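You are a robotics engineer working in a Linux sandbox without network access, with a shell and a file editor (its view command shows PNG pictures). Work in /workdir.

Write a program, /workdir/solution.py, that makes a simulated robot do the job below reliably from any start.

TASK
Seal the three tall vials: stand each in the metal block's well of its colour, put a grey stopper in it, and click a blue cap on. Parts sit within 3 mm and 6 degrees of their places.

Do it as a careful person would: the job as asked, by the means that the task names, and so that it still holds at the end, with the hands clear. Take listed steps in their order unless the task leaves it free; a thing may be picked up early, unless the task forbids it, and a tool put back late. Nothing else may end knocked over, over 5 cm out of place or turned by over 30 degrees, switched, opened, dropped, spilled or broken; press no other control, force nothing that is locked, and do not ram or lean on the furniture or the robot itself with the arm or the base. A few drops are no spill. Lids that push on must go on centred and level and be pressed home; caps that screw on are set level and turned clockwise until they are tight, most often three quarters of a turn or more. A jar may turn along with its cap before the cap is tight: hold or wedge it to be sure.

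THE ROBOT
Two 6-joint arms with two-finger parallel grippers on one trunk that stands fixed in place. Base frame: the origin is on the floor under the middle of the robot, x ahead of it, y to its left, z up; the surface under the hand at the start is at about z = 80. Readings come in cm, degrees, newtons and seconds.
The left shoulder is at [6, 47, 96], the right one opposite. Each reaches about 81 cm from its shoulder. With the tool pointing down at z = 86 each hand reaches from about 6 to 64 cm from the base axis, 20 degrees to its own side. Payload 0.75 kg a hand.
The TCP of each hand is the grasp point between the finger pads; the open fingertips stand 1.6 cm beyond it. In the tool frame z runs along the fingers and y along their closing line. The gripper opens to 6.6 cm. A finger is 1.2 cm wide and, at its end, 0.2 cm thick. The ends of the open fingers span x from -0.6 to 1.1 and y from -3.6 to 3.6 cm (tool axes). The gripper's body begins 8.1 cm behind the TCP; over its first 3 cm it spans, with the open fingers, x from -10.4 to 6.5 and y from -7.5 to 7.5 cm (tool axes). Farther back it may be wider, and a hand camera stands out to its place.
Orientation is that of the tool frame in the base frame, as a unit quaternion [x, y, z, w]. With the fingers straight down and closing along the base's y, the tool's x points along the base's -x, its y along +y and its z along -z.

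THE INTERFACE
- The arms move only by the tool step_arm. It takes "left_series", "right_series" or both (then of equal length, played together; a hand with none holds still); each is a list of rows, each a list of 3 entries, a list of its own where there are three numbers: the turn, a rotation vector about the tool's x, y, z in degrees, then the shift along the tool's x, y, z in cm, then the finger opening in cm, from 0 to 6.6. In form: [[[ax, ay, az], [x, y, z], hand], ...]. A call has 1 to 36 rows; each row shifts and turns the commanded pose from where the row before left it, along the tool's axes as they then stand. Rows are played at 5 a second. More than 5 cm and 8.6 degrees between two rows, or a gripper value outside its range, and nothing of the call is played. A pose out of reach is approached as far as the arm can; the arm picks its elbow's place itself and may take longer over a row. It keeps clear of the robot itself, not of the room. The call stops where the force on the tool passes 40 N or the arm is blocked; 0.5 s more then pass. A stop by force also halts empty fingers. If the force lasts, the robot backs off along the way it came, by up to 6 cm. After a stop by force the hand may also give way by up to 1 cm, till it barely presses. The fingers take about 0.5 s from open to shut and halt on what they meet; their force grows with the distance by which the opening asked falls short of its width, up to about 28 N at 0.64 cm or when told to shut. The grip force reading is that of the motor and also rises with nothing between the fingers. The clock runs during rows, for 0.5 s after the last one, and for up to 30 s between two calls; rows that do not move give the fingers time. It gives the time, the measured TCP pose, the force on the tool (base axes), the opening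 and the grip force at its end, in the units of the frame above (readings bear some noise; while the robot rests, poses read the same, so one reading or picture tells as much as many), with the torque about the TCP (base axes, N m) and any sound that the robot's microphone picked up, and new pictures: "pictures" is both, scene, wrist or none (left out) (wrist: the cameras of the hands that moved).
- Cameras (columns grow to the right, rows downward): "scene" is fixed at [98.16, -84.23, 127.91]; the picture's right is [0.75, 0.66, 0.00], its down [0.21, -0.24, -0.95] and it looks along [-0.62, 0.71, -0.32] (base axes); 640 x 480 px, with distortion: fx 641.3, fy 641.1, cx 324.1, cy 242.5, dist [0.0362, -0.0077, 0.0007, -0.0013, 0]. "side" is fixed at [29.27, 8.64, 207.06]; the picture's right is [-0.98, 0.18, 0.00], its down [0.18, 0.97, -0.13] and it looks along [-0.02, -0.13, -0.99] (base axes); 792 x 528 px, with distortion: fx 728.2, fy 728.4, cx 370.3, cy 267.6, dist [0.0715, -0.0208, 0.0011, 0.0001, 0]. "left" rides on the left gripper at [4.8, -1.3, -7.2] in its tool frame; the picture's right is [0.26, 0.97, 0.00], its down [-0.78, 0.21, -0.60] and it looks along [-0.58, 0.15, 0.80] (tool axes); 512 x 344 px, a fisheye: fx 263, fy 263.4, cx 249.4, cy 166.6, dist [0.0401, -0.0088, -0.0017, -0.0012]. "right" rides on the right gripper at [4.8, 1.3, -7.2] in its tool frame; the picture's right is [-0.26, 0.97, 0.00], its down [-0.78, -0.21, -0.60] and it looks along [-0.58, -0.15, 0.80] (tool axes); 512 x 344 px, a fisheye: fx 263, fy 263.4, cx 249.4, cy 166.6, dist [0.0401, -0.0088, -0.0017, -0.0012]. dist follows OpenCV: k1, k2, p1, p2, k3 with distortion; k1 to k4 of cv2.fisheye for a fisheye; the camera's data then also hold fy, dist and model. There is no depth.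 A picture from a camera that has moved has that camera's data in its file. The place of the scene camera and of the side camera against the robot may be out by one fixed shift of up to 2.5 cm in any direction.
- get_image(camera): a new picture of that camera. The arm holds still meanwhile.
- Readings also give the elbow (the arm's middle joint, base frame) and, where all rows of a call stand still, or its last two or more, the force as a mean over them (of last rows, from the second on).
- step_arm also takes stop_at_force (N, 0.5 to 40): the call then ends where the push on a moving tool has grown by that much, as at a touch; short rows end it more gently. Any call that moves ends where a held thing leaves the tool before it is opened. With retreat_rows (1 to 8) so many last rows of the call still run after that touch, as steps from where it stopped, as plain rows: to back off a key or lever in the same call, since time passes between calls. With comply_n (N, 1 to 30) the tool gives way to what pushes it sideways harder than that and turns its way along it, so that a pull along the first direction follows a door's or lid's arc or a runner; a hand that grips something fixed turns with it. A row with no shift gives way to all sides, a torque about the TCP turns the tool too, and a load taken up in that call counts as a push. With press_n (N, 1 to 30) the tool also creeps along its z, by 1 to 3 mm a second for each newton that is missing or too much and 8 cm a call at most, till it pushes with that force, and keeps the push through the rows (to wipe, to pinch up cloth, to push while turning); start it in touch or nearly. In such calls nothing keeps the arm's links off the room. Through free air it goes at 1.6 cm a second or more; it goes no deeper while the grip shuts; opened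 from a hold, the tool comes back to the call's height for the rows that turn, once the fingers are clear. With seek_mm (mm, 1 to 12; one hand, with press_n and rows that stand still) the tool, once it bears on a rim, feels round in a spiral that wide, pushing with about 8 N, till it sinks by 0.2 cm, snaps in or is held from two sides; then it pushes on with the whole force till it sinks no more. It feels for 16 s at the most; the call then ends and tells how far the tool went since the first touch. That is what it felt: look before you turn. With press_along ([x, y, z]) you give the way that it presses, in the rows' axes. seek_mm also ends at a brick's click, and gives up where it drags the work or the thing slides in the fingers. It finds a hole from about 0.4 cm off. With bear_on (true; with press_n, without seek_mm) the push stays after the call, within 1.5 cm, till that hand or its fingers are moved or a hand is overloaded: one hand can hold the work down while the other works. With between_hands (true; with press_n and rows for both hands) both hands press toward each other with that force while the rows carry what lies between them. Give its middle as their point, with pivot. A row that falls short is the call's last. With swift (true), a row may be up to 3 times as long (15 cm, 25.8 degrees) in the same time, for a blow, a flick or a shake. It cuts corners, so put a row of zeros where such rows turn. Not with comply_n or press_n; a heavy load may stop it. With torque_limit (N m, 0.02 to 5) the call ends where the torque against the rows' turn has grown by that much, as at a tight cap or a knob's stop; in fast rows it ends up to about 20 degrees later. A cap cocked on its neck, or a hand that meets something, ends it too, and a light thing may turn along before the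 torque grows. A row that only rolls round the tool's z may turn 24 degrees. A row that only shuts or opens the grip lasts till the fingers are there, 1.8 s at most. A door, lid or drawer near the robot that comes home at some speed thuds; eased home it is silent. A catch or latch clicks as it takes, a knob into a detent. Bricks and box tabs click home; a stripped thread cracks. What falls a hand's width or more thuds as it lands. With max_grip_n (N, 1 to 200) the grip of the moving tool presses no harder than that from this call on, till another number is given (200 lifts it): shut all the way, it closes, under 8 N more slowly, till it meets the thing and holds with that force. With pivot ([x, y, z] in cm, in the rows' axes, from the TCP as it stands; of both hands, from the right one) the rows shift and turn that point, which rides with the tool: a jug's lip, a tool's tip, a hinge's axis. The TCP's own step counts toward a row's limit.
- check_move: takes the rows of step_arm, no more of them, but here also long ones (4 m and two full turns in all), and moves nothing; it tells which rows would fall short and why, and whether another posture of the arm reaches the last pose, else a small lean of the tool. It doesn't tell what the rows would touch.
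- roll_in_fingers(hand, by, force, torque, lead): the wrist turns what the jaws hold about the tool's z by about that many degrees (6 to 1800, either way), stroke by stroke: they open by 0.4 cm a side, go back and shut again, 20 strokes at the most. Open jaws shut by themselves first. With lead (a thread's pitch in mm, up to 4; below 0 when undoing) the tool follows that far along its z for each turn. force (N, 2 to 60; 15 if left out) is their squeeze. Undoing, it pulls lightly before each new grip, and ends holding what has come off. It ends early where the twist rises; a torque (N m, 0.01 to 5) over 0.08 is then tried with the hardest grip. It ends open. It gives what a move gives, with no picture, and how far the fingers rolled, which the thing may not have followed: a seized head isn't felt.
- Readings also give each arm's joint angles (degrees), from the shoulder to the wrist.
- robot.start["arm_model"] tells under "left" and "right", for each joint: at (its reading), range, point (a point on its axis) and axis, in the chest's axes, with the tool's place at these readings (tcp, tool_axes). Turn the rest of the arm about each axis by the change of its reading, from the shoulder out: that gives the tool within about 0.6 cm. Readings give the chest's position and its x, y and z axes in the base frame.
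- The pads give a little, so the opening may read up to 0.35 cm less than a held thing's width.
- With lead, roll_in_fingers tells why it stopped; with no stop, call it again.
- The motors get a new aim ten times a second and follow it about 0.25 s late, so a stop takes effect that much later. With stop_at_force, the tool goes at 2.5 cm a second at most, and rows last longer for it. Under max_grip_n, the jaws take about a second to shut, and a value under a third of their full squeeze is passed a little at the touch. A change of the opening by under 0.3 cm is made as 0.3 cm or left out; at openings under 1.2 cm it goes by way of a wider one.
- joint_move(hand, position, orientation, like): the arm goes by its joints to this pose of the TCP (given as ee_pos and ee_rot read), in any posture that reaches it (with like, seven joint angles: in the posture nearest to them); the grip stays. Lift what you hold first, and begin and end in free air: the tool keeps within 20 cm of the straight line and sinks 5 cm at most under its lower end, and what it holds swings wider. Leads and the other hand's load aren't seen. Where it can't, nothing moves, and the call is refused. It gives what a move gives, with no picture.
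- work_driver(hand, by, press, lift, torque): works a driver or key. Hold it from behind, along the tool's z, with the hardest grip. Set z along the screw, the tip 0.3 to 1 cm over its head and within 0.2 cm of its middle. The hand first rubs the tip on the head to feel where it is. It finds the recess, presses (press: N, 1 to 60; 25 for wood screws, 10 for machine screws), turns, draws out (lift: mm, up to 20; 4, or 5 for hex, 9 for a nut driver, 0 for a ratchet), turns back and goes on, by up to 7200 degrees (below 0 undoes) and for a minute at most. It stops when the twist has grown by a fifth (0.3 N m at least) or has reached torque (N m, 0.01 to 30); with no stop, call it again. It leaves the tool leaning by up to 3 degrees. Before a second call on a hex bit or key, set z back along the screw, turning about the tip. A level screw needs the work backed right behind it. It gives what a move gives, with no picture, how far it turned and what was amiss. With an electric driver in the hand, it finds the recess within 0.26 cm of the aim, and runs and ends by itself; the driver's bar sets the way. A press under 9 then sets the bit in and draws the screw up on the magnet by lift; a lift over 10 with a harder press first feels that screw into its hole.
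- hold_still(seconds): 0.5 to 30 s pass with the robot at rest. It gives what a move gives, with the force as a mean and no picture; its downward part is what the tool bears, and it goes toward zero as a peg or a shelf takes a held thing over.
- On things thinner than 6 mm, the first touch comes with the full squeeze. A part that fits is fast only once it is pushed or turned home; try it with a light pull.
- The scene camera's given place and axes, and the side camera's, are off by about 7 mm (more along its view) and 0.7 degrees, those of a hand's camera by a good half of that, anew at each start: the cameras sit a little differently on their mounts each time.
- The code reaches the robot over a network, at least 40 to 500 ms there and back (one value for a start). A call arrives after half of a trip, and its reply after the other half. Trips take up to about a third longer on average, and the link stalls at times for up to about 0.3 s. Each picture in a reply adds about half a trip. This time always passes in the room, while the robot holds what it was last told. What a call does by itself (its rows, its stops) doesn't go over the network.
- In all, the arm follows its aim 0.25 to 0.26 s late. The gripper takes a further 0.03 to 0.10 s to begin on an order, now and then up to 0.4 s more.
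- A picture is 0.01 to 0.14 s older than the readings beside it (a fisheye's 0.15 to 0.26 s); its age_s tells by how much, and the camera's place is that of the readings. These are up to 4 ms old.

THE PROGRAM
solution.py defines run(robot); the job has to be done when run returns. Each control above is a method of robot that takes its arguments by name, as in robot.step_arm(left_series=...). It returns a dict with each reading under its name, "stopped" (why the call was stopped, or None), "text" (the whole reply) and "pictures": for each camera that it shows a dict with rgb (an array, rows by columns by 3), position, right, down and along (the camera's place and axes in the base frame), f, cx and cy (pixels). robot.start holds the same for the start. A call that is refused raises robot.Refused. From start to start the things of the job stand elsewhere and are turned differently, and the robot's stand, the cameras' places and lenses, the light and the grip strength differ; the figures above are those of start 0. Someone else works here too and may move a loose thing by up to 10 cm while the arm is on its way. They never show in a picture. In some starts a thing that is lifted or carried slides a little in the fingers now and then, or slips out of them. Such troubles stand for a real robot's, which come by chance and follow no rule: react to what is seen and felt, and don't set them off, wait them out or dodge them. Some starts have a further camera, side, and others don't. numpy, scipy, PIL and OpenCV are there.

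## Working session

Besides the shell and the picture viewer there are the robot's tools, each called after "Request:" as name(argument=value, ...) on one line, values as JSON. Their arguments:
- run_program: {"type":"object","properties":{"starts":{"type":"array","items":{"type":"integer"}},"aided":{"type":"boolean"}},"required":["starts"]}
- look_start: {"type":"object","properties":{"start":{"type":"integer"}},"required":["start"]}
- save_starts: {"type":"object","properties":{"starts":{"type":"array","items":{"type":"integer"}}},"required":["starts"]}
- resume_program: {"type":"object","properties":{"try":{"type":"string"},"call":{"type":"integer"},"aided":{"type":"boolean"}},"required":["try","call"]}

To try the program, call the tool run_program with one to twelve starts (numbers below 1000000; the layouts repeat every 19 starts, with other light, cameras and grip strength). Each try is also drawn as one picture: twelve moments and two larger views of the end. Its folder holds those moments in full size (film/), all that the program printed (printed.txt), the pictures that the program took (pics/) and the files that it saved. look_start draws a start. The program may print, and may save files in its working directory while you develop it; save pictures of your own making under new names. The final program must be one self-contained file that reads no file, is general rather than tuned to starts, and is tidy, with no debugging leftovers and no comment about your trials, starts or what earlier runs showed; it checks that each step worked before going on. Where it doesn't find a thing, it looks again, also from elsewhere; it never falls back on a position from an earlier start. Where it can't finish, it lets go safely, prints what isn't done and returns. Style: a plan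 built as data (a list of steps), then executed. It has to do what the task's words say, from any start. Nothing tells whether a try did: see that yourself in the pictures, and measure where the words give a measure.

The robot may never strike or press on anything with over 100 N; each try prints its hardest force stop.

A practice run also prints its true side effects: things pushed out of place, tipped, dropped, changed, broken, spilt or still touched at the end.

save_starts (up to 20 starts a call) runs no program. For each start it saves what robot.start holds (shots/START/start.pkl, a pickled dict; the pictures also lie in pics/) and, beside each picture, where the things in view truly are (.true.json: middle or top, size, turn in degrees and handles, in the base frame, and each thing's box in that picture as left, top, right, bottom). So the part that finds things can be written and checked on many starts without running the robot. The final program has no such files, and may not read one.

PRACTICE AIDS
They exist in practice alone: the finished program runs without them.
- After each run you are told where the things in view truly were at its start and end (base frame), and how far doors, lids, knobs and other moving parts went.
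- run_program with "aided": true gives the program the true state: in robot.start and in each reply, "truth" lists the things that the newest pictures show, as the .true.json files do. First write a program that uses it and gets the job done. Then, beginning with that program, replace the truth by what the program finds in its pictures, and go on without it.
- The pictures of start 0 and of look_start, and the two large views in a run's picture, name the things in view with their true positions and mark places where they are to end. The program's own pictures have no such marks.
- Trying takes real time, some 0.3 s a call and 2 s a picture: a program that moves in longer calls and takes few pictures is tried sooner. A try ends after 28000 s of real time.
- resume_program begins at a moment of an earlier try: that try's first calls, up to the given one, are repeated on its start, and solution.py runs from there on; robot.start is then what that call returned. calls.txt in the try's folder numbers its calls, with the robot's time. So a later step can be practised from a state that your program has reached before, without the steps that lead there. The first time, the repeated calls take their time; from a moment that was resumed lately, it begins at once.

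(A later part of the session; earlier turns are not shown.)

```bash
cd /workdir && cat src/c_hand.py src/d_survey.py
```

```text
# ---------------------------------------------------------------- hand and arm calibration

# One finger about its inner face, in the tool frame: corners of the tip, and the way the
# two long edges run that the hand's camera sees.
TIP_NEAR, TIP_FAR = np.array([0.87, 0.0, 1.56]), np.array([-0.10, 0.0, 1.56])
TIP_BACK = TIP_NEAR + [0.0, 0.25, 0.0]
FAR_EDGE, NEAR_EDGE = np.array([-0.362, 0.1, -1.0]), np.array([0.203, 0.424, -1.0])
KNUCKLE = np.array([[x, y, z] for x in (-1.0, 2.5) for y in (0.6, 3.8) for z in (-3.0, -6.0)])


def both_fingers(points, width):
    return [(points + [0, width / 2, 0]) * [1, side, 1] for side in (-1, 1)]


def finger_mask(picture, p, R, width, grow=3):
    """Where the fingers of the tool at (p, R) are in the picture."""
    steps = np.linspace(0, 7, 15)[:, None]
    blade = np.vstack([TIP_FAR + FAR_EDGE * steps, TIP_BACK + NEAR_EDGE * steps,
                       TIP_NEAR + [0.203, 0.1, -1] * steps])
    slices = [blade[[i, i + 1, i + 15, i + 16, i + 30, i + 31]] for i in range(14)]
    mask = np.zeros(picture.hidden.shape, np.uint8)
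    for solid in slices + [KNUCKLE]:
        for points in both_fingers(solid, width):
            pixels = np.round(picture.project(p + points @ R.T)).astype(np.int32)
            cv2.fillConvexPoly(mask, cv2.convexHull(pixels), 1)
    return cv2.dilate(mask, np.ones((grow, grow), np.uint8))


def fit_fingers(pictures, c, R):
    """The camera's true place (c, R) in the tool frame, from the fingers' edges in
    pictures given as (picture, opening)."""
    lines = [(TIP_NEAR, TIP_FAR - TIP_NEAR, np.linspace(0.2, 0.8, 8), 1),
             (TIP_FAR, FAR_EDGE, np.linspace(0.3, 4, 16), 1),
             (TIP_BACK, NEAR_EDGE, np.linspace(0.3, 3, 16), -1)]
    points = np.vstack([start + way * at[:, None] for start, way, at, _ in lines])
    ahead = np.vstack([start + way * (at[:, None] + 0.01 * sense)
                       for start, way, at, sense in lines])
    spread = np.r_[[0.35] * 3, np.radians([0.3] * 3)]

    def project(picture, x, where):
        picture.c, picture.R = c + x[:3], turn(x[3:]) @ R
        return picture.project(where)

    x = np.zeros(6)
    for reach in (24, 20, 12, 6, 3, 2, 2):
        rows = []
        for picture, width in pictures:
            kept = picture.c, picture.R
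            for side, here, there in zip((-1, 1), both_fingers(points, width),
                                         both_fingers(ahead, width)):
                pixels = project(picture, x, here)
                normals = unit(project(picture, x, there) - pixels)[:, ::-1] * [-side, side]
                offset, found = picture.edges("dark", pixels, normals, reach)
                J = [((project(picture, x + 1e-4 * e, here) - pixels) * normals).sum(1) * 1e4
                     for e in np.eye(6)]
                rows.append(np.column_stack(J + [offset])[found])
            picture.c, picture.R = kept
        J, offset = np.hsplit(np.vstack(rows), [6])
        offset, step = offset[:, 0], np.zeros(6)
        for scale in (reach, reach / 2, reach / 4, reach / 4):
            weight = 1 / len(pictures) / (1 + ((offset - J @ step) / scale) ** 2) ** 2
            step = np.linalg.solve(J.T @ (J * weight[:, None]) + np.diag(spread ** -2.0),
                                   J.T @ (weight * offset) - x / spread ** 2)
        x += step
    share = (np.abs(offset - J @ step) < 0.8).sum() / (2 * len(points) * len(pictures))
    return c + x[:3], turn(x[3:]) @ R, share


# What can be off in an arm: joint zeros (6), sag of four joints under the arm's weight,
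# the camera's turn (3) and shift (3) on the tool, and the place of the arm's foot (3).
ARM_SPREAD = np.r_[np.radians([1.5, 1.0, 1.0, 3.0, 3.0, 3.0]), np.radians([0.1, 0.2, 0.5, 0.5]),
                   np.radians([0.4] * 3), [0.15] * 3, [0.25] * 3]


def weight_torques(p, axes, points):
    """Gravity's torque on joints two to five, in rough units."""
    links = [((points[1] + points[2]) / 2, 1.0, 1), ((points[2] + points[4]) / 2, 0.8, 3),
             ((points[4] + p) / 2, 0.8, 4)]
    return np.array([sum(axes[j] @ np.cross(at - points[j], -UP * mass / 10)
                         for at, mass, last in links if j <= last) for j in range(1, 5)])


def true_cameras(error, c, R, axes, points, torques):
    """Where cameras truly are that read (c, R), for an arm with this error; all stacked."""
    c = c + R @ error[13:16]
    R = R @ turn(error[10:13])
    off = np.tile(error[:6], (len(c), 1))
    off[:, 1:5] += torques * error[6:10]
    for j in reversed(range(6)):
        Q = turn(axes[:, j] * off[:, j:j + 1])
        c = points[:, j] + np.einsum("nij,nj->ni", Q, c - points[:, j])
        R = Q @ R
    return c + error[16:19], R


# ---------------------------------------------------------------- what stands where

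@dataclass(eq=False)
class View:
    """A picture, with the arm's readings in the form that `true_cameras` takes."""
    hand: str
    picture: Picture
    reading: tuple
    found: list = field(default_factory=list)       # (kind, colour, ray in the camera's axes)


@dataclass(eq=False)
class Mark:
    """A thing that stands on the bench, and the rays along which views have seen it."""
    kind: str
    colour: str
    at: np.ndarray
    rays: dict = field(default_factory=dict)
    belief: float = 0.0     # rises when it is seen, falls when it should be and isn't
    seen: int = 0           # the number of the last view that showed it
    gone: bool = False


class Survey:
    """The things on the bench and the arms' errors, adjusted together."""

    def __init__(self):
        self.error = {hand: np.zeros(len(ARM_SPREAD)) for hand in HANDS}
        self.views, self.marks = [], []

    def place(self, view):
        c, R = true_cameras(self.error[view.hand], *(x[None] for x in view.reading))
        view.picture.c, view.picture.R = c[0], R[0]

    def take_in(self, view):
        picture = view.picture
        view.found = [(fit.kind, fit.colour, unit((fit.centre - picture.c) @ picture.R))
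                      for fit in picture.standing_things()]
        self.views.append(view)

    def learn(self, view):
        """Calibrate on this view, too."""
        self.take_in(view)
        self.match(view, 2.5)
        self.adjust(2.5)

    def update(self, view):
        """Bring the marks up to date, leaving the calibration as it is."""
        self.take_in(view)
        self.match(view, 0.7)
        self.check(view)

    def match(self, view, gate):
        """Give each find to the nearest mark of its sort, or begin a new mark."""
        self.place(view)
        picture = view.picture
        for kind, colour, ray in view.found:
            way = picture.R @ ray
            distance = (BENCH + SHAPES[kind].height - picture.c[2]) / min(way[2], -0.05)
            at = picture.c + way * distance
            alike = [m for m in self.marks if (m.kind, m.colour) == (kind, colour)
                     and not m.gone and view not in m.rays]
            misses = [np.linalg.norm(np.cross(m.at - at, way)) for m in alike]
            single = gate > 1 and kind in ("ring", "vial")
            if alike and min(misses) < gate * (2.5 if single else 1):
                mark = alike[int(np.argmin(misses))]
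            else:
                mark = Mark(kind, colour, at)
                self.marks.append(mark)
            mark.rays[view], mark.seen = ray, self.views.index(view)
            mark.belief = min(max(mark.belief, 0) + 1, 4)

    def check(self, view):
        """Look straight at each mark that the view should show and hasn't."""
        picture = view.picture
        for mark in self.marks:
            if mark.gone or view in mark.rays or np.linalg.norm(mark.at - picture.c) > 40:
                continue
            if picture.shows(mark.kind, mark.at) < 0.85:
                continue
            fit = picture.fit(mark.kind, mark.colour, mark.at, reach=3.0)
            if fit and fit.support > 0.55 and fit.agreement > 0.7 and self.agrees(fit, mark, view):
                mark.rays[view] = unit((fit.centre - picture.c) @ picture.R)
                mark.belief = min(mark.belief + 0.5, 4)
            else:
                mark.belief -= 0.5
        self.marks = [m for m in self.marks if m.belief > -1 or len(m.rays) > 3]

    @staticmethod
    def agrees(fit, mark, view):
        ray, off = mark.at - view.picture.c, fit.centre - mark.at
        return (np.linalg.norm(np.cross(unit(ray), off)) < 0.4
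                and abs(unit(ray) @ off) < 0.1 * np.linalg.norm(ray))

    def rebuild(self):
        """Sort all finds afresh, ever more strictly, as the calibration gets better."""
        for gate in (1.0, 0.6):
            self.marks = []
            for view in self.views:
                self.match(view, gate)
            self.adjust(gate)
        for view in self.views:
            self.place(view)
            self.check(view)
        self.adjust(gate)

    def adjust(self, gate):
        """Robust least squares over the arms' errors and the places of the marks."""
        marks = [m for m in self.marks if len(m.rays) > 1]
        if not marks:
            return
        number = {view: i for i, view in enumerate(self.views)}
        views, which, rays = map(np.array, zip(*[(number[view], k, ray) for k, m in enumerate(marks)
                                                 for view, ray in m.rays.items()]))
        sides = np.array([HANDS.index(view.hand) for view in self.views])
        readings = [np.array(x) for x in zip(*[view.reading for view in self.views])]
        errors = np.array([self.error[hand] for hand in HANDS])
        places = np.array([m.at for m in marks])
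        blur = np.array([0.06 if m.kind == "vial" else 0.03 for m in marks])[which]

        def misses(errors, places):
            (c0, R0), (c1, R1) = (true_cameras(error, *readings) for error in errors)
            c, R = np.where(sides[:, None], c1, c0), np.where(sides[:, None, None], R1, R0)
            ways = np.einsum("ni,nij->nj", places[which] - c[views], R[views])
            noise = np.hypot(0.0015, blur / np.linalg.norm(ways, axis=1))
            return (unit(ways) - rays) / noise[:, None]

        n, rows = len(ARM_SPREAD), np.arange(len(rays))
        prior = np.r_[np.tile(ARM_SPREAD, 2) ** -2.0, np.full(2 * len(marks), 1e-2)]
        for scale in (12 * gate, 5 * gate, max(2.0, 2 * gate)):
            miss = misses(errors, places)
            J = np.zeros((len(rays), 3, len(prior)))
            for k, e in enumerate(np.eye(n)):
                J[rows, :, sides[views] * n + k] = (misses(errors + 1e-5 * e, places) - miss) * 1e5
            for k, e in enumerate(np.eye(3)[:2]):
                J[rows, :, 2 * n + 2 * which + k] = (misses(errors, places + 1e-5 * e) - miss) * 1e5
            weight = np.repeat(1 / (1 + (miss ** 2).sum(1) / scale ** 2), 3)
            J = J.reshape(-1, len(prior))
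            drift = np.r_[errors.ravel(), np.zeros(2 * len(marks))]
            step = np.linalg.solve(J.T @ (J * weight[:, None]) + np.diag(prior),
                                   -J.T @ (weight * miss.ravel()) - prior * drift)
            errors = errors + step[:2 * n].reshape(2, n)
            places[:, :2] += step[2 * n:].reshape(-1, 2)
        self.error = dict(zip(HANDS, errors))
        self.misfit = np.median(np.linalg.norm(miss, axis=1))
        for mark, at in zip(marks, places):
            mark.at = at

    def standing(self, kind, colour=None):
        """The marks of this sort, the surest first."""
        marks = [m for m in self.marks if m.kind == kind and colour in (None, m.colour)
                 and not m.gone and m.belief > 0]
        return sorted(marks, key=lambda m: (-m.belief, -len(m.rays)))

    def wells(self):
        """Each well's place, from the latest two rings that lie the right way apart."""
        rings = [(i, m) for i, colour in enumerate(COLOURS) for m in self.standing("ring", colour)]
        pairs = [(min(a.seen, b.seen), a.belief + b.belief + j - i, i, a.at, (b.at - a.at) / (j - i))
                 for (i, a), (j, b) in combinations(rings, 2)
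                 if i < j and abs(apart(a.at, b.at) - PITCH * (j - i)) < 0.45]
        if not pairs:
            return None
        first, at, stride = max(pairs, key=lambda pair: pair[:2])[2:]
        return {colour: at + stride * (i - first) for i, colour in enumerate(COLOURS)}


class Fix:
    """Where a thing is, from its expected height and its fits in several close pictures."""

    def __init__(self, at):
        self.at, self.weight, self.count = at, np.diag([1.0, 1.0, 0.12 ** -2]), 0

    def add(self, picture, fit, offset=0.0):
        ray = fit.centre - picture.c
        by_size = 0.03 if fit.kind == "vial" else 0.008
        spread = (np.linalg.inv(fit.information[:3, :3] + 1e-3 * np.eye(3))
                  + 0.003 ** 2 * (ray @ ray) * np.eye(3) + by_size ** 2 * np.outer(ray, ray))
        weight = np.linalg.inv(spread)
        self.weight = self.weight + weight
        self.at = self.at + np.linalg.solve(self.weight, weight @ (fit.centre + offset - self.at))
        self.count += 1
```

```bash
cd /workdir && cat src/e_arm.py src/f_room.py
```

```text
# ---------------------------------------------------------------- one arm

LONGEST_REACH = 59.7        # from the shoulder to the wrist, short of a straight elbow
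EASY_REACH = 58.3           # the same with a margin, for planning
HAND_LENGTH = 20.0
PLAY = np.radians([0.25, 0.65, 0.4, 0.18, 0.2, 0.22])       # friction lets a joint trail this far
SOFTNESS = np.radians([0.45, 0.21, 0.22, 0.35, 0.07, 2.2])  # it gives this much for each N m
DOWN = leaning(0, 0)


class Arm:
    """Moves one arm to true poses and takes its camera's pictures."""

    def __init__(self, robot, hand, survey):
        start = robot.start
        self.robot, self.hand, self.survey = robot, hand, survey
        self.side = 1 if hand == "left" else -1
        self.chain = Chain(start["arm_model"][hand], np.array(start["chest position"]))
        self.heard, self.parked = "", False
        self.read(start)
        self.aim, self.opening, self.slack = self.chain.forward(self.q)[:2], self.width, np.zeros(6)
        picture, (p, R) = Picture(start["pictures"][hand]), self.aim
        self.camera = (picture.c - p) @ R, R.T @ picture.R

    def read(self, reply):
        p = np.array(reply[self.hand + "_ee_pos"])
        R = Rotation.from_quat(reply[self.hand + "_ee_rot"]).as_matrix()
        rough = np.radians(reply[self.hand + "_joint angles"])[Chain.USED]
        exact = self.chain.inverse(p, R, rough)
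        self.q = rough if exact is None else exact
        self.width = reply[self.hand + "_width"]
        self.push = reply[self.hand + "_contact_force"][2]
        self.heard += str(reply.get("heard") or "")
        self.reply = reply

    def reading(self, p, R, axes, points):
        return (p + R @ self.camera[0], R @ self.camera[1], axes, points,
                weight_torques(p, axes, points))

    def corrected(self, *state):
        c, R = true_cameras(self.survey.error[self.hand], *(x[None] for x in self.reading(*state)))
        R = R[0] @ self.camera[1].T
        return c[0] - R @ self.camera[0], R

    def pose(self):
        """Where the tool truly is."""
        return self.corrected(*self.chain.forward(self.q))

    def at(self, point):
        """Where this point of the tool frame truly is."""
        p, R = self.pose()
        return p + R @ point

    def bearing(self, p):
        return azimuth_of(p - self.chain.shoulder)

    def stretch(self, p, R):
        return np.linalg.norm(p - HAND_LENGTH * R[:, 2] - self.chain.shoulder)

    def drawn_in(self, p, R):
        """The nearest place to p, at its height, that the tool reaches with ease."""
        inward = -level(self.bearing(p - HAND_LENGTH * R[:, 2]))
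        places = (p + inward * way for way in np.arange(0, 40, 0.25))
        return next((x for x in places if self.stretch(x, R) <= EASY_REACH), p)

    def polar(self, p, R):
        """A pose as the wrist's bearing and radius, the tool's height, its twist and its tilt."""
        wrist, azimuth = p - HAND_LENGTH * R[:, 2], azimuth_of(R[:, 1]) - 90
        bearing = self.bearing(wrist)
        return np.r_[bearing, apart(wrist, self.chain.shoulder), p[2],
                     (azimuth - bearing + 180) % 360 - 180,
                     turn_between(DOWN, turn(UP * np.radians(-azimuth)) @ R)]

    def from_polar(self, polar):
        R = turn(UP * np.radians(polar[0] + polar[3])) @ turn(polar[4:]) @ DOWN
        p = self.chain.shoulder + level(polar[0]) * polar[1] + HAND_LENGTH * R[:, 2]
        return np.r_[p[:2], polar[2]], R

    def joints(self, p, R, seed=None):
        """Joints that truly put the tool at (p, R), or None if they are beyond the arm."""
        if seed is None:
            bearing, twist = self.polar(p, R)[[0, 3]]
            seed = np.radians([-bearing * self.side, 10, 80, 0, 70, twist * self.side])
        q = self.chain.inverse(p, R, seed, self.corrected)
        if q is None:
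            return None
        low, high = self.chain.limits.T
        points = self.chain.forward(q)[3]
        within = np.all((q > low + 0.04) & (q < high - 0.04))
        return q if within and np.linalg.norm(points[4] - points[1]) <= LONGEST_REACH else None

    def play(self, poses, opening=None, picture=False, **options):
        """Command these poses (as the readings have them), one row each."""
        self.opening = self.opening if opening is None else opening
        rows = [[np.degrees(R.T @ turn_between(R, next_R)).round(6).tolist(),
                 (R.T @ (next_p - p)).tolist(), float(min(self.opening, 6.6))]
                for (p, R), (next_p, next_R) in zip([self.aim, *poses], poses)]
        lead = self.lead()
        self.read(self.robot.step_arm(**{self.hand + "_series": rows},
                                      pictures="wrist" if picture else "none", **options))
        self.aim, self.parked = poses[-1], False
        self.slack = np.clip(self.slack + self.lead() - lead, -PLAY, PLAY)
        if self.reply["stopped"] or "out of reach" in self.reply["text"]:
            self.aim, self.slack = self.chain.forward(self.q)[:2], np.zeros(6)
        if self.reply["stopped"]:
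            raise Trouble(f"the {self.hand} arm was stopped: {self.reply['stopped']}")

    def lead(self):
        """How far each joint's command is ahead of the joint."""
        aimed = self.chain.inverse(*self.aim, self.q)
        return np.zeros(6) if aimed is None else aimed - self.q

    def sweep(self, p, R, opening=None, pace=3.0):
        """Move through free air to (p, R), round the shoulder, so that a load stays upright."""
        first, goal = self.polar(*self.corrected(*self.chain.forward(self.q + self.lead()))), \
            self.polar(p, R)
        rough = [self.from_polar(x) for x in np.linspace(first, goal, 9)]
        rows = 8 * max(max(np.linalg.norm(b[0] - a[0]) / pace,
                           np.degrees(np.linalg.norm(turn_between(a[1], b[1]))) / 6.5)
                       for a, b in zip(rough, rough[1:]))
        q, poses = self.q, []
        for polar in np.linspace(first, goal, int(rows) + 2)[1:]:
            q = self.joints(*self.from_polar(polar), q)
            if q is None:
                raise Trouble("a place is out of reach")
            poses.append(self.chain.forward(q)[:2])
        for i in range(0, len(poses), 36):
            self.play(poses[i:i + 36], opening)

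    def park(self, tilt=np.zeros(3)):
        if not self.parked:
            self.sweep(*self.from_polar(np.r_[14 * self.side, 13, BENCH + 24, 0, tilt]), pace=4.0)
            self.parked = True

    def levers(self, point):
        """How the joints shift the tool's point, and how a shift of the tool turns the joints."""
        here, facing, axes, points = self.chain.forward(self.q)
        to_joints = np.linalg.inv(np.vstack([np.cross(axes, here - points).T, axes.T]))[:, :3]
        return np.cross(axes, here + facing @ point - points).T, to_joints

    def step(self, target, point, pace=1.0):
        """Shift the tool, unturned, so that its point comes to the target, allowing for play."""
        miss = target - self.at(point)
        to_point, to_joints = self.levers(point)
        shift = miss.copy()
        for _ in range(60):
            ahead = self.slack + to_joints @ shift
            shift += 0.7 * (miss - to_point @ (ahead - np.clip(ahead, -PLAY, PLAY)))
        shares = np.linspace(0, 1, int(np.linalg.norm(shift) / pace) + 3)[1:]
        self.play([(self.aim[0] + shift * share, self.aim[1]) for share in shares])

    def settle(self, target, point, tolerance=0.08):
        for tries in range(7):
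            miss = self.at(point) - target
            if np.linalg.norm(miss * [1, 1, 0.6]) < tolerance * (1 + tries / 6):
                break
            self.step(target, point)

    def lower(self, target, point):
        """Let the tool's point down to the target in short steps; stop where it bears on something."""
        z, free = self.at(point)[2], 3.5
        for _ in range(int((z - target[2]) / 0.3) + 6):
            if z < target[2] + 0.08:
                break
            self.step(np.r_[target[:2], max(z - 0.35, target[2])], point)
            before, z = z, self.at(point)[2]
            if before - z > 0.2:
                free = min(max(free, self.push), 8.0)
            elif self.push > free + 4.0:
                break
        return z

    def press(self, point, limit, give):
        """Push straight down at the tool's point, ever harder, till something snaps, the force
        is at its limit or the point has sunk by `give`; then ease off."""
        rest, slack, spot, self.heard = self.aim, self.slack, self.at(point), ""
        for _ in range(14):
            drift = self.at(point) - spot
            if "snap" in self.heard or self.push > limit or drift[2] < -give:
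                break
            to_point, to_joints = self.levers(point)
            more = SOFTNESS * (-0.04 * UP @ to_point) - to_joints @ (drift * [0.8, 0.8, 0])
            self.command(self.q + self.lead() + more)
        self.command(self.chain.inverse(*rest, self.q))
        self.slack = slack

    def command(self, q):
        path = np.linspace(self.q + self.lead(), q, 5)[1:]
        self.play([self.chain.forward(x)[:2] for x in path])

    def grip(self, opening):
        self.play([self.aim] * 3, opening)

    def look(self):
        """A view from where the arm rests."""
        self.play([self.aim] * 2, picture=True)
        view = View(self.hand, Picture(self.reply["pictures"][self.hand]),
                    self.reading(*self.chain.forward(self.q)))
        self.survey.place(view)
        view.picture.hidden = finger_mask(view.picture, *self.pose(), self.width)
        return view

    def find_fingers(self):
        """Tell the camera's true place on the tool from the fingers' edges."""
        picture = self.look().picture
        c, R, share = fit_fingers([(picture, self.width)], *self.camera)
        if share > 0.7:
            self.camera = c, R
        return share > 0.7


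# ---------------------------------------------------------------- room for the hand

SAFE = BENCH + 11.5         # nothing of the job reaches up to here
LEANS = (0, 10, 18, 25, 30, 35, 40, 45)


@dataclass(frozen=True)
class Part:
    """How a part is handled.  Heights are those of its point, over the bench."""
    radius: float
    pad: tuple              # a place on the finger pads through which its axis runs
    depth: float            # how far the fingertips reach below its point
    entry: float            # where it begins to enter its place
    seat: float             # where it ends


PARTS = {"vial": Part(1.15, (0.3, 0, 0.6), 0.5, 7.5, 5.55),
         "stopper": Part(0.96, (0.36, 0, 1.1), 0.45, 9.5, 8.67),
         "cap": Part(1.3, (0.36, 0, 1.1), 0.4, 9.6, 8.5)}


@dataclass
class Solid:
    """An upright box, grown by a radius; with no box, a cylinder."""
    at: np.ndarray
    top: float
    radius: float = 0.0
    half: tuple = (0.0, 0.0)
    azimuth: float = 0.0

    def distance(self, points):
        axes = np.column_stack([level(self.azimuth), level(self.azimuth + 90)])
        out = np.abs((points - self.at) @ axes) - self.half
        side = np.linalg.norm(np.maximum(out, 0), axis=-1) + np.minimum(out.max(-1), 0) - self.radius
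        above = points[..., 2] - self.top
        return np.where((side > 0) & (above > 0), np.hypot(side, above), np.maximum(side, above))


def row_solid(first, last, width, top):
    """The bar in which a row of holes runs from the first to the last."""
    return Solid((first + last) / 2, top, 0.0, (apart(first, last) / 2 + 2.4, width / 2),
                 azimuth_of(last - first))


def hand_points(opening):
    """Points on the fingers, the camera and the gripper's body, in the tool frame."""
    back = np.linspace(0, 9.6, 13)[:, None]
    edges = [TIP_FAR + FAR_EDGE * back, TIP_NEAR + [0.203, 0.1, -1] * back,
             TIP_BACK + NEAR_EDGE * back, TIP_FAR + [0, 0.25, 0] + [-0.362, 0.424, -1] * back]
    blade = np.vstack(edges + [(a + b) / 2 for a, b in zip(edges, edges[1:] + edges[:1])])
    body = [[x, y, -8.1] for x in np.linspace(-10.4, 6.5, 10) for y in np.linspace(-7.5, 7.5, 9)]
    camera = [[x, y, -6.3] for x in (3.5, 5.0, 6.5) for y in np.linspace(-3, 3, 5)]
    return np.vstack([*both_fingers(blade, opening), body, camera])


def grasp_point(kind, lean):
    """Where the point of an upright part lies in the frame of a tool that leans so."""
    part, up = PARTS[kind], leaning(0, lean).T @ UP
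    lowest = min(TIP_NEAR @ up, TIP_FAR @ up)
    return part.pad + up * (lowest + part.depth - part.pad @ up)


def opening_for(kind):
    return 2 * PARTS[kind].radius + 1.5


@dataclass
class Stance:
    """How a hand stands to a place, and where its TCP waits above it."""
    arm: Arm
    lean: float
    R: np.ndarray
    hover: np.ndarray
    cost: float

    def lookouts(self, at, steepest=0.0, aside=0.0):
        """Places at the hover's height from which the camera sees `at` well."""
        camera, sideways = self.R @ self.arm.camera[0], self.R[:, 1] * -self.arm.side
        ahead, drop = np.cross(self.R[:, 1], UP), self.hover[2] + camera[2] - at[2]
        for more, shift in ((0, aside), (7, aside + 2.0), (3, -aside - 3.0)):
            slant = np.radians(max(self.lean + 13, steepest) + more)
            place = at - ahead * (drop * np.tan(slant) + camera @ ahead) - sideways * shift
            place = self.arm.drawn_in(np.r_[place[:2], self.hover[2]], self.R)
            if self.arm.joints(place, self.R) is not None:
                yield place


def best_stance(arm, kind, lean, low, rise, solids):
    """The roomiest way for this arm to bring a part's point straight down by `rise` to `low`."""
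    point, shape, part = grasp_point(kind, lean), SHAPES[kind], PARTS[kind]
    hand = hand_points(opening_for(kind))
    load = cylinder(point, leaning(0, lean).T @ UP, part.radius, shape.foot, shape.top)
    sightline = np.linspace(point, arm.camera[0], 8)
    near = [solid for solid in solids if solid.distance(low) < 15]
    climb = SAFE + shape.foot - low[2]
    options = []
    for twist in range(-90, 91, 10):
        R = leaning(arm.bearing(low) + twist, lean)
        bottom = low - R @ point
        top = bottom + UP * rise
        stretch = max(arm.stretch(bottom, R), arm.stretch(top, R))
        if stretch > EASY_REACH:
            continue
        hover = arm.drawn_in(bottom + UP * max(climb, rise), R)
        way = np.linspace(top, hover, 5)[:-1]
        points = np.vstack([np.vstack([hand, sightline]) @ R.T + p for p in (bottom, *way[::2])]
                           + [load @ R.T + p for p in way])
        room = min([2.5] + [solid.distance(points).min() for solid in near])
        if room > 0.25:
            cost = (0.8 * (2.5 - room) ** 2 + 2 * max(1 - room, 0) ** 2 / room + (twist / 90) ** 2
                    + (max(stretch - 55, 0) / 3) ** 2 + (lean / 28) ** 2)
            options.append((Stance(arm, lean, R, hover, cost), bottom))
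    for stance, bottom in sorted(options, key=lambda option: option[0].cost)[:4]:
        if all(arm.joints(p, stance.R) is not None for p in (bottom, stance.hover)):
            return stance
    return None
```

```bash
cd /workdir && cat src/g_job.py; cat dev/trace.py dev/mk.sh dev/sum.py
```

```text
# ---------------------------------------------------------------- the job

# Where the left hand looks from: x, y, height over the bench, azimuth and lean.
TOUR = [(22, 42, 24, -20, -5), (20, 24, 24, 0, -5), (18, 6, 23, -20, 0), (26, -2, 20, -60, 10),
        (32, 4, 17, -10, 20), (40, 2, 17, -80, 25), (42, 10, 15, -45, 35), (48, 18, 19, -110, 10),
        (38, 16, 16, -40, 0), (30, 22, 15, 10, 25), (28, 16, 16, -110, 15), (44, 34, 20, -100, 0),
        (32, 30, 22, 30, -10)]
HANDOVER_COST = 5.0


@dataclass
class Load:
    """A part in the fingers; places and directions are in the tool frame."""
    arm: Arm
    kind: str
    colour: str
    lean: float
    point: np.ndarray
    axis: np.ndarray
    width: float
    seen: np.ndarray = None     # where its fit lay when `point` was last known


class Job:
    """What is known of the bench, and the steps of the job."""

    def __init__(self, robot):
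        self.survey = Survey()
        self.arms = [Arm(robot, hand, self.survey) for hand in HANDS]
        self.wells, self.load = None, None
        self.filled = {colour: [] for colour in COLOURS}
        self.clicked = set()

    # ------------------------------------------------------------ looking

    def use(self, arm):
        """Get the other arm out of this one's way."""
        for other in self.arms:
            if other is not arm:
                other.park(other.polar(*other.pose())[4:] if self.holds(other) else np.zeros(3))

    def holds(self, arm):
        return self.load is not None and self.load.arm is arm

    @staticmethod
    def tour(arm):
        return [(np.array([x, y * arm.side, BENCH + z]), leaning(azimuth * arm.side, lean))
                for x, y, z, azimuth, lean in TOUR]

    def calibrate(self):
        """Look at the bench from many sides, to learn the arms' errors and what stands where."""
        for arm in self.arms:
            self.use(arm)
            fingers_found = False
            for p, R in self.tour(arm):
                arm.sweep(p, R, pace=4.0)
                fingers_found = fingers_found or arm.find_fingers()
                self.survey.learn(arm.look())
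        self.survey.rebuild()
        self.wells = self.survey.wells()

    def look(self, arm):
        view = arm.look()
        if self.holds(arm):
            load, (p, R) = self.load, arm.pose()
            self.watch_load(view.picture)
            shape = SHAPES[load.kind]
            view.picture.hide(cylinder(p + R @ load.point, R @ load.axis,
                                       PARTS[load.kind].radius + 0.1, shape.foot, shape.top))
        return view

    def observe(self, view):
        """Note what the view shows of the loose things."""
        hidden = view.picture.hidden.copy()
        for colour, parts in self.filled.items():
            if parts:
                view.picture.hide(cylinder(self.wells[colour], UP, 1.4, 0, 6.6))
        self.survey.update(view)
        view.picture.hidden = hidden

    def search(self, found, near):
        """Look from one place after another, beginning with those that show `near` best."""
        def remoteness(pose):
            p, R = pose
            return apart(p + (R[:, 2] - 0.3 * R[:, 0]) * (p[2] - BENCH), near)

        free = [arm for arm in self.arms if not self.holds(arm)]
        for arm in sorted(free, key=lambda arm: apart(arm.chain.shoulder, near)):
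            for pose in sorted(self.tour(arm), key=remoteness):
                if found():
                    return
                self.use(arm)
                arm.sweep(*pose, opening=6.6, pace=4.0)
                self.observe(arm.look())
        if not found():
            raise Trouble("something is nowhere to be seen")

    def loose(self, kind, colour):
        """The parts that would do for this well."""
        marks = [m for m in self.survey.standing(kind, colour if kind == "vial" else None)
                 if min(apart(m.at, arm.chain.shoulder) for arm in self.arms) < 72]
        return marks[:1 if kind == "vial" else sum(kind not in x for x in self.filled.values())]

    def solids(self, without=None):
        """What the hand has to keep clear of, but for one mark or the vial in one well."""
        solids = [Solid(m.at, m.at[2] + SHAPES[kind].top, part.radius)
                  for kind, part in PARTS.items() for m in self.survey.standing(kind)
                  if m is not without]
        for kind, width in (("small hole", 4.0), ("large hole", 5.0)):
            holes = [m.at for m in self.survey.standing(kind)]
            solids += [row_solid(a, b, width, a[2]) for a, b in combinations(holes, 2)
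                       if min(abs(apart(a, b) - PITCH * n) for n in (1, 2)) < 0.5]
        first, middle, last = self.wells.values()
        solids.append(Solid(middle, middle[2], 0.0, np.array(BLOCK_SIZE[:2]) / 2,
                            azimuth_of(last - first)))
        return solids + [Solid(self.wells[colour], BENCH + 9.2, 1.3)
                         for colour, parts in self.filled.items() if parts and colour != without]

    # ------------------------------------------------------------ choosing

    def seat(self, kind, colour):
        return np.r_[self.wells[colour][:2], BENCH + PARTS[kind].seat]

    def stance_at_bench(self, arm, lean, kind, at, mark=None):
        return best_stance(arm, kind, lean, at, SHAPES[kind].top + 1.7, self.solids(mark))

    def stance_at_well(self, arm, lean, kind, colour):
        rise = PARTS[kind].entry - PARTS[kind].seat + 1.3
        return best_stance(arm, kind, lean, self.seat(kind, colour), rise, self.solids(colour))

    def stances(self, stance_at, *where):
        """A stance for each arm and lean that has one."""
        stances = {(arm, lean): stance_at(arm, lean, *where) for arm in self.arms for lean in LEANS}
        return {key: stance for key, stance in stances.items() if stance}

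    @staticmethod
    def cheapest(takes, leaves):
        """The cost of the best way to carry a part without turning it over, and how to take it."""
        ways = [(takes[key].cost + leaves[key].cost, takes[key]) for key in takes if key in leaves]
        return min(ways, key=lambda way: way[0], default=(np.inf, None))

    def choose(self, kind, colour):
        """Which part to take and how, and where to set it down first if it can't go straight."""
        marks = self.loose(kind, colour)
        wanting = [colour] + [c for c in COLOURS if c != colour and kind not in self.filled[c]]
        takes = [self.stances(self.stance_at_bench, kind, m.at, m) for m in marks]
        leaves = [self.stances(self.stance_at_well, kind, c) for c in wanting[:len(marks)]]
        costs = [[min(self.cheapest(t, l)[0], 40) for t in takes] for l in leaves]
        best = linear_sum_assignment(costs)[1][0]
        cost, stance = self.cheapest(takes[best], leaves[0])
        spot = None
        for place in self.free_spots(kind, marks[best]) if cost > HANDOVER_COST else ():
            there = self.stances(self.stance_at_bench, kind, place, marks[best])
            first, take = self.cheapest(takes[best], there)
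            total = first + self.cheapest(there, leaves[0])[0] + HANDOVER_COST
            if total < cost:
                cost, stance, spot = total, take, place
        if stance is None:
            raise Trouble(f"there is no room to bring a {kind} to the {colour} well")
        return marks[best], stance, spot

    def free_spots(self, kind, mark=None):
        """A few empty places amid the things of the job, where both arms reach well."""
        known = [m.at[:2] for m in self.survey.marks if len(m.rays) > 2
                 and apart(m.at, self.wells["green"]) < 38 and m.at[0] < self.wells["green"][0] + 6]
        area, solids = cv2.convexHull(np.float32(known)), self.solids(mark)
        grid = [np.array([x, y, BENCH]) for x in range(20, 56, 2) for y in range(-30, 31, 2)
                if cv2.pointPolygonTest(area, (x, y), False) > 0]
        room = np.min([solid.distance(np.array(grid)) for solid in solids], axis=0).clip(max=6)
        far = [max(apart(x, arm.chain.shoulder) for arm in self.arms) for x in grid]
        spots = []
        for i in np.argsort(0.3 * np.maximum(far, 57) - room):
            if room[i] > 3 and len(spots) < 4 and all(apart(grid[i], x) > 5 for x in spots):
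                spots.append(grid[i] + UP * SHAPES[kind].height)
        return spots

    # ------------------------------------------------------------ handling

    def rise(self, arm):
        """Take the hand, and its load, straight up out of the way of everything."""
        p, R = arm.pose()
        lowest = min(arm.at(TIP_NEAR)[2], arm.at(TIP_FAR)[2])
        if self.holds(arm):
            lowest = min(lowest, arm.at(self.load.point)[2] - SHAPES[self.load.kind].foot)
        if lowest < SAFE - 0.7:
            if lowest < SAFE - 4:
                arm.step(arm.drawn_in(p + UP * 3.5, R), np.zeros(3))
            arm.step(arm.drawn_in(p + UP * (SAFE - lowest), R), np.zeros(3), pace=1.5)

    def overlook(self, stance, lookouts, sight, opening=None):
        """Look at a place from one lookout after another, till `sight` finds what it expects."""
        self.use(stance.arm)
        for lookout in lookouts:
            stance.arm.sweep(lookout, stance.R, opening)
            view = self.look(stance.arm)
            self.observe(view)
            if sight(view):
                return True
        return False

    @staticmethod
    def close_in(stance, target, point):
        stance.arm.sweep(stance.hover, stance.R)
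        stance.arm.step(target, point, pace=1.5)

    def take(self, mark, stance):
        """Pick a part up from the bench."""
        arm, kind, fix = stance.arm, mark.kind, Fix(mark.at)
        point = grasp_point(kind, stance.lean)

        def sight(view):
            fit = view.picture.sight(kind, mark.colour, fix.at)
            if fit:
                fix.add(view.picture, fit)
            return fit is not None

        lookouts = stance.lookouts(mark.at, 33 if kind == "vial" else 0)
        there = self.overlook(stance, lookouts, sight, opening_for(kind))
        if there:
            self.close_in(stance, fix.at + UP * (SHAPES[kind].top + 1.7), point)
            view = arm.look()
            there = sight(view) or view.picture.shows(kind, fix.at) < 0.5
        if there:
            arm.step(fix.at + UP * 1.0, point)
            there = sight(arm.look())
        if not there:
            mark.gone = True
            raise Trouble(f"the {kind} is no longer there")
        arm.lower(fix.at, point)
        arm.settle(fix.at, point, 0.12)
        if np.linalg.norm(arm.at(point) - fix.at) > 0.4:
            raise Trouble(f"the fingers don't get round the {kind}")
        arm.grip(0.0)
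        p, R = arm.pose()
        mark.gone = True
        if not -0.4 < arm.width - 2 * PARTS[kind].radius < 0.1:
            arm.grip(opening_for(kind))
            raise Trouble(f"the fingers have missed the {kind}")
        self.load = Load(arm, kind, mark.colour, stance.lean, (fix.at - p) @ R * [1, 0, 1],
                         unit(UP @ R * [1, 0, 1]), arm.width)
        self.look(arm)
        self.rise(arm)

    def watch_load(self, picture):
        """Follow the load where it slides in the fingers."""
        load, (p, R) = self.load, self.load.arm.pose()
        if load.arm.width < load.width - 0.6:
            self.load = None
            raise Trouble(f"the {load.kind} has slipped out of the fingers")
        guess = load.point if load.seen is None else load.seen
        fit = picture.sight(load.kind, load.colour, p + R @ guess, R @ load.axis)
        if fit is None:
            raise Trouble(f"the {load.kind} isn't seen in the fingers")
        seen, ray = (fit.centre - p) @ R, unit(guess - load.arm.camera[0])
        if load.seen is not None:
            moved = seen - load.seen
            if np.linalg.norm(np.cross(ray, moved)) < 0.06:
                return
            if load.kind == "vial":
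                across = load.axis - ray * (ray @ load.axis)
                moved = load.axis * (moved @ across) / (across @ across)
            load.point = load.point + moved * [1, 0, 1]
        load.seen = seen

    def let_go(self):
        load, self.load = self.load, None
        load.arm.grip(opening_for(load.kind))
        load.arm.step(load.arm.at(load.point) + UP * 1.2, load.point)

    def set_down(self, spot):
        """Stand the load on the bench."""
        load = self.load
        arm = load.arm
        stance = self.stance_at_bench(arm, load.lean, load.kind, spot)
        if stance is None:
            raise Trouble(f"there is no room to set the {load.kind} down")
        self.overlook(stance, stance.lookouts(spot, aside=4.0), bool)
        self.close_in(stance, spot + UP * 1.5, load.point)
        self.look(arm)
        arm.lower(spot - UP * 0.05, load.point)
        self.survey.marks.append(Mark(load.kind, load.colour,
                                      np.r_[arm.at(load.point)[:2], spot[2]], belief=4))
        self.let_go()
        self.rise(arm)

    def sight_well(self, view, colour, fix):
        """Tell from the ring, and from what stands in it, where the well's axis is.  False if
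        the view belies the fix or, for a new fix, fails to bear it out."""
        picture, count, shown = view.picture, fix.count, 0.0
        for kind in ["ring"] + self.filled[colour][:2]:
            offset = UP * (PARTS[kind].seat - SHAPES["ring"].height if kind in PARTS else 0)
            shown = max(shown, picture.shows(kind, fix.at + offset))
            fit = picture.sight(kind, TINT_OF.get(kind, colour), fix.at + offset)
            if fit:
                fix.add(picture, fit, -offset)
        return fix.count > count or count > 0 and shown < 0.5

    def find_block(self, colour):
        """Forget where the block was, and look for it."""
        near = self.wells[colour]
        for mark in self.survey.standing("ring"):
            mark.gone = mark.gone or mark.seen < len(self.survey.views) - 1
        self.search(self.survey.wells, near)
        self.wells = self.survey.wells()

    def insert(self, colour):
        """Put the load in its place at this well."""
        load = self.load
        arm, kind, part = load.arm, load.kind, PARTS[load.kind]
        stance = self.stance_at_well(arm, load.lean, kind, colour)
        if stance is None:
            self.set_down(self.free_spots(kind)[0])
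            raise Trouble(f"the {colour} well has to be reached in another way")
        fix = Fix(self.wells[colour])

        def height(z):
            return fix.at + UP * (z - SHAPES["ring"].height)

        def foot():
            return load.point - load.axis * SHAPES[kind].foot

        def sight(view):
            return self.sight_well(view, colour, fix)

        drop = SHAPES[kind].foot
        there = self.overlook(stance, stance.lookouts(fix.at, 25, 4.0), sight)
        if there:
            self.close_in(stance, height(part.entry + 1.3), load.point)
            there = sight(self.look(arm))
        if there:
            arm.step(height(part.entry + 0.6 - drop), foot())
            there = sight(self.look(arm))
        if not there:
            self.rise(arm)
            self.find_block(colour)
            raise Trouble("the block has been moved")
        arm.settle(height(part.entry + 0.35 - drop), foot())
        end = part.seat + (0.3 if kind == "stopper" else -0.5)
        z = arm.lower(height(end - drop), foot()) + drop
        if z > height(part.seat)[2] + 0.55:
            raise Trouble(f"the {kind} doesn't go in")
        if kind == "cap":
            arm.press(load.point, 22.0, 0.4)
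            if "snap" in arm.heard:
                self.clicked.add(colour)
        self.let_go()
        arm.step(height(part.seat + 2.2), load.point)
        fit = arm.look().picture.sight(kind, load.colour, height(part.seat))
        self.rise(arm)
        if fit is None:
            raise Trouble(f"the {kind} isn't seen in its place")
        self.wells[colour] = np.r_[fix.at[:2], self.wells[colour][2]]
        self.filled[colour].append(kind)

    def bring(self, kind, colour):
        """Bring a part of this kind to its place at the well of this colour."""
        if self.wells is None:
            self.search(self.survey.wells, np.array([45.0, 0.0, BENCH]))
            self.wells = self.survey.wells()
        while self.load is None:
            lost = [m.at for m in self.survey.marks if m.kind == kind and m.gone]
            self.search(lambda: self.loose(kind, colour), (lost or [self.wells[colour]])[-1])
            mark, stance, spot = self.choose(kind, colour)
            self.take(mark, stance)
            if spot is not None:
                self.set_down(spot)
        self.insert(colour)

    def recover(self):
        for arm in self.arms:
            self.rise(arm)

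    def finish(self):
        for arm in self.arms:
            arm.park()


def run(robot):
    job = Job(robot)
    job.calibrate()
    order = sorted(COLOURS, key=lambda colour: -min(apart(job.wells[colour], arm.chain.shoulder)
                                                    for arm in job.arms))
    plan = [(job.bring, kind, colour) for kind in PARTS for colour in order] + [(job.finish,)]
    for step, *arguments in plan:
        for _ in range(5):
            try:
                step(*arguments)
                break
            except Trouble as trouble:
                print(trouble)
                job.recover()
        else:
            print("not done:", *arguments)
            return
import traceback
_run=run; RB=[None]
NAME={'stopper':'rubber','cap':'snap','ring':'block'}
def tname(kind,colour): return NAME.get(kind) or dict(red='wood',green='cork',yellow='resin')[colour]
def true_of(kind,colour,near):
    t=RB[0].find(tname(kind,colour),near)
    if not t: return None
    c=np.array(t['centre'])
    if kind=='ring': c=c+level(t['yaw'])*5.6*(COLOURS.index(colour)-1)+UP*1.4
    else: c=c+UP*{'vial':.95,'stopper':.47,'cap':0}[kind]
    return c,t.get('tilt')
def wrap(cls,name,before=None,after=None):
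    f=getattr(cls,name)
    def g(self,*a,**k):
        if before: before(self,*a,**k)
        r=f(self,*a,**k)
        if after: after(self,r,*a,**k)
        return r
    setattr(cls,name,g)
def sdesc(s): return s and f'{s.arm.hand} lean {s.lean} twist {s.arm.polar(s.hover,s.R)[3]:.0f} cost {s.cost:.1f}'
wrap(Job,'bring',before=lambda j,*a:log('=== bring',*a))
wrap(Job,'take',before=lambda j,m,s:log('== take',m.kind,m.colour,m.at,sdesc(s)))
wrap(Job,'overlook',before=lambda j,s,*a:log('= overlook',sdesc(s)))
wrap(Job,'insert',before=lambda j,c:log('== insert',c))
wrap(Job,'set_down',before=lambda j,s:log('== set_down',s))
wrap(Job,'let_go',before=lambda j:log('= let_go at',j.load.arm.at(j.load.point)))
def _fix(f,r,pic,fit,offset=0):
    t=true_of(fit.kind,fit.colour,fit.centre)
    log('  fix',fit.kind,f.at,'fit-fix',fit.centre+offset-f.at,'%.2f %.2f %.2f'%(fit.support,fit.agreement,fit.scatter),'fix-true',t and (f.at-offset-t[0],t[1]))
wrap(Fix,'add',after=_fix)
def _wl(j,r,pic):
    l=j.load; x=l.arm.at(l.point); t=true_of(l.kind,l.colour,x)
    log('  load',l.kind,l.point,'seen',l.seen,'at',x,'axis',l.arm.pose()[1]@l.axis,'w',l.arm.width,'at-true',t and (x-t[0],t[1]))
wrap(Job,'watch_load',after=_wl)
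wrap(Arm,'settle',after=lambda a,r,t,p,*x:log('  settled',a.at(p)-t))
wrap(Arm,'lower',after=lambda a,r,t,p:log('  lowered',a.at(p)-t,a.push))
wrap(Arm,'press',before=lambda a,p,*x:log('  press from',a.at(p)),after=lambda a,r,p,*x:log('  pressed',a.at(p),a.heard))
wrap(Arm,'command',after=lambda a,r,q:log('  cmd',a.at(np.array([.36,0,1.1])),a.push))
REC=[]
def _sight(pic,r,kind,colour,at,axis=UP,sway=0): REC.append(dict(n=RB[0].n,c=pic.c,R=pic.R,hidden=np.packbits(pic.hidden),kind=kind,colour=colour,at=at,axis=axis,ok=r is not None,true=true_of(kind,colour,at)))
wrap(Picture,'sight',after=_sight)
def _cal(j,r):
    for m in sorted(j.survey.marks,key=lambda m:m.kind):
        if m.belief>0: log('  mark',m.kind,m.colour,m.at[:2],len(m.rays),m.belief)
    log('  misfit',j.survey.misfit,'wells',j.wells)
    for a in j.arms: log('  err',np.degrees(j.survey.error[a.hand][:13]),j.survey.error[a.hand][13:],a.camera[0])
wrap(Job,'calibrate',after=_cal)
_ti=Trouble.__init__
def _t(self,*a): _ti(self,*a); log('!!! TROUBLE',*a)
Trouble.__init__=_t
def run(robot):
    robot=RB[0]=Spy(robot)
    try: _run(robot)
    except Exception: log(traceback.format_exc()); print(traceback.format_exc()[-600:])
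    finally: robot.save(); pickle.dump(REC,open('sights.pkl','wb'))
#!/bin/bash
# mk.sh probe.py : src (a..e or all) + probe -> solution.py
cd /workdir; (cat src/*.py; echo; echo "import sys; sys.path.insert(0,'/workdir/dev')"; echo "from shim import *"; cat "$@") > solution.py; python3 -m py_compile solution.py && wc -l solution.py
import sys,glob,re,numpy as np
for d in sorted(sum([glob.glob(f'/workdir/runs/{int(a):03d}_*') for a in sys.argv[1:]],[])):
    T=open(d+'/log.txt').read().split('\n'); out=[]; first=None; n=0
    for l in T:
        m=re.match(r'#(\d+)',l)
        if m:
            n=m.group(1); rest=l.split(' t ')[-1].split(' ',1)[1].strip()
            if rest and rest!='snap': out.append(f'#{n} {rest[:110]}')
        if 'TROUBLE' in l or 'Traceback' in l: out.append(f'#{n} '+l[12:])
        if l.startswith('== take'): first=None
        if l.startswith('== set_down'): out.append('handover')
        if l.startswith('  load'):
            x=np.array(l.split('[')[1].split(']')[0].split(),float)
            if first is not None and np.linalg.norm(x-first)>.04: out.append(f'#{n} slide {l.split()[1]} {(x-first).round(2)}')
            first=x
    print(d.split('/')[-1],'snaps',sum(l.startswith('  pressed') and 'snap' in l for l in T),'|',' | '.join(out)[:900])
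```

```bash
cd /workdir && cat dev/shim.py dev/show.py; ls runs/017_start12 runs/017_start12/film; grep -n -v '^  mark' runs/017_start12/log.txt | awk -F: '$1>0' | grep -n -A75 '=== bring stopper' | sed -n '1,10p' | cut -c1-200
```

```text
# development wrapper: logs every call, keeps replies
import pickle, time, numpy as np
np.set_printoptions(suppress=True,precision=2,linewidth=200)
def log(*a):
    with open('log.txt','a') as f: print(*a,file=f)
class Spy:
    def __init__(s,robot):
        s._r=robot; s.start=robot.start; s.Refused=robot.Refused; s.n=0; s.truth=robot.start.get('truth'); s.LOG=[('start',{},robot.start)]
    def __getattr__(s,name):
        f=getattr(s._r,name)
        def call(**kw):
            r=f(**kw); s.n+=1; s.LOG.append((name,kw,r))
            if r.get('truth'): s.truth=r['truth']
            h='left' if 'left_series' in kw or kw.get('hand')=='left' else 'right'
            lines=[l for l in r['text'].split('\n') if l and not l.split(':')[0] in r and 'joints allow' not in l and 'mean force' not in l]
            if h+'_ee_pos' in r: log(f'#{s.n}',name[:4],h[0],len(kw.get(h+'_series',[])),'P' if r.get('pictures') else '',r[h+'_ee_pos'],'F',r[h+'_contact_force'],'w',r[h+'_width'],r[h+'_grip_force'],'t',r['clock'],r['stopped'] or '',r.get('heard') or '',lines or '')
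            return r
        return call
    def save(s): pickle.dump(s.LOG,open('log.pkl','wb'))
    def find(s,name,near=None):
        T=[t for t in s.truth or [] if name in t['name']]
        if near is not None: T.sort(key=lambda t:np.linalg.norm(np.array(t['centre'][:2])-near[:2]))
        return T[0] if T else None
import sys,cv2,glob,pickle,numpy as np
# show.py cols scale [x0,y0,x1,y1] run:start n1 n2 ... run:start n ...
cols=int(sys.argv[1]); k=float(sys.argv[2]); ims=[]; box=None
for a in sys.argv[3:]:
    if ',' in a: box=list(map(int,a.split(','))); continue
    if ':' in a: r,s=a.split(':'); L=pickle.load(open(f'/workdir/runs/{int(r):03d}_start{s}/log.pkl','rb')); continue
    for p in L[int(a)][2]['pictures'].values():
        im=np.ascontiguousarray(p['rgb'][:,:,::-1])
        if box: im=im[box[1]:box[3],box[0]:box[2]]
        im=cv2.resize(im,None,fx=k,fy=k,interpolation=cv2.INTER_CUBIC); cv2.putText(im,f'{s}#{a}',(3,14),0,.5,(0,0,255),1); ims.append(im)
H=max(i.shape[0] for i in ims);W=max(i.shape[1] for i in ims)
ims=[cv2.copyMakeBorder(i,0,H-i.shape[0],0,W-i.shape[1],0) for i in ims]; ims+=[ims[0]*0]*(-len(ims)%cols)
cv2.imwrite('/workdir/tmp/a.png',np.vstack([np.hstack(ims[i:i+cols]) for i in range(0,len(ims),cols)]))
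runs/017_start12:
calls.txt
film
film.png
log.pkl
log.txt
pics
printed.txt
sights.pkl
solution.py

runs/017_start12/film:
00_0s.png
01_25s.png
02_47s.png
03_74s.png
04_95s.png
05_132s.png
06_157s.png
07_196s.png
08_235s.png
09_291s.png
10_343s.png
11_409s.png
223:246:=== bring stopper green
224-247:== take stopper grey [ 28.82 -12.52  81.17] left lean 25 twist 0 cost 0.8
225-248:= overlook left lean 25 twist 0 cost 0.8
226-249:#160 step l 10  [26.44, -6.54, 92.27] F [4.4, -13.5, -0.3] w 3.46 0.2 t 273.9   
227-250:#161 step l 2 P [26.46, -6.55, 92.25] F [4.9, -13.4, -0.3] w 3.46 0.1 t 274.9   
228-251:  fix stopper [ 28.8  -12.49  81.18] fit-fix [-0.01  0.03  0.04] 1.00 1.00 0.19 fix-true (array([0.7 , 0.01, 0.01]), 0)
229-252:#162 step l 2  [28.36, -11.77, 93.38] F [-5.4, 14.2, -1.2] w 3.46 0.1 t 276.3   
230-253:#163 step l 8  [28.64, -12.25, 84.05] F [0.2, -2.3, 2.5] w 3.46 0.1 t 278.5   
231-254:#164 step l 2 P [28.65, -12.24, 84.0] F [-0.4, -2.3, 2.7] w 3.46 0.1 t 279.5   
232-255:  fix stopper [ 28.82 -12.47  81.2 ] fit-fix [0.   0.01 0.01] 1.00 1.00 0.12 fix-true (array([0.72, 0.03, 0.03]), 0)
```

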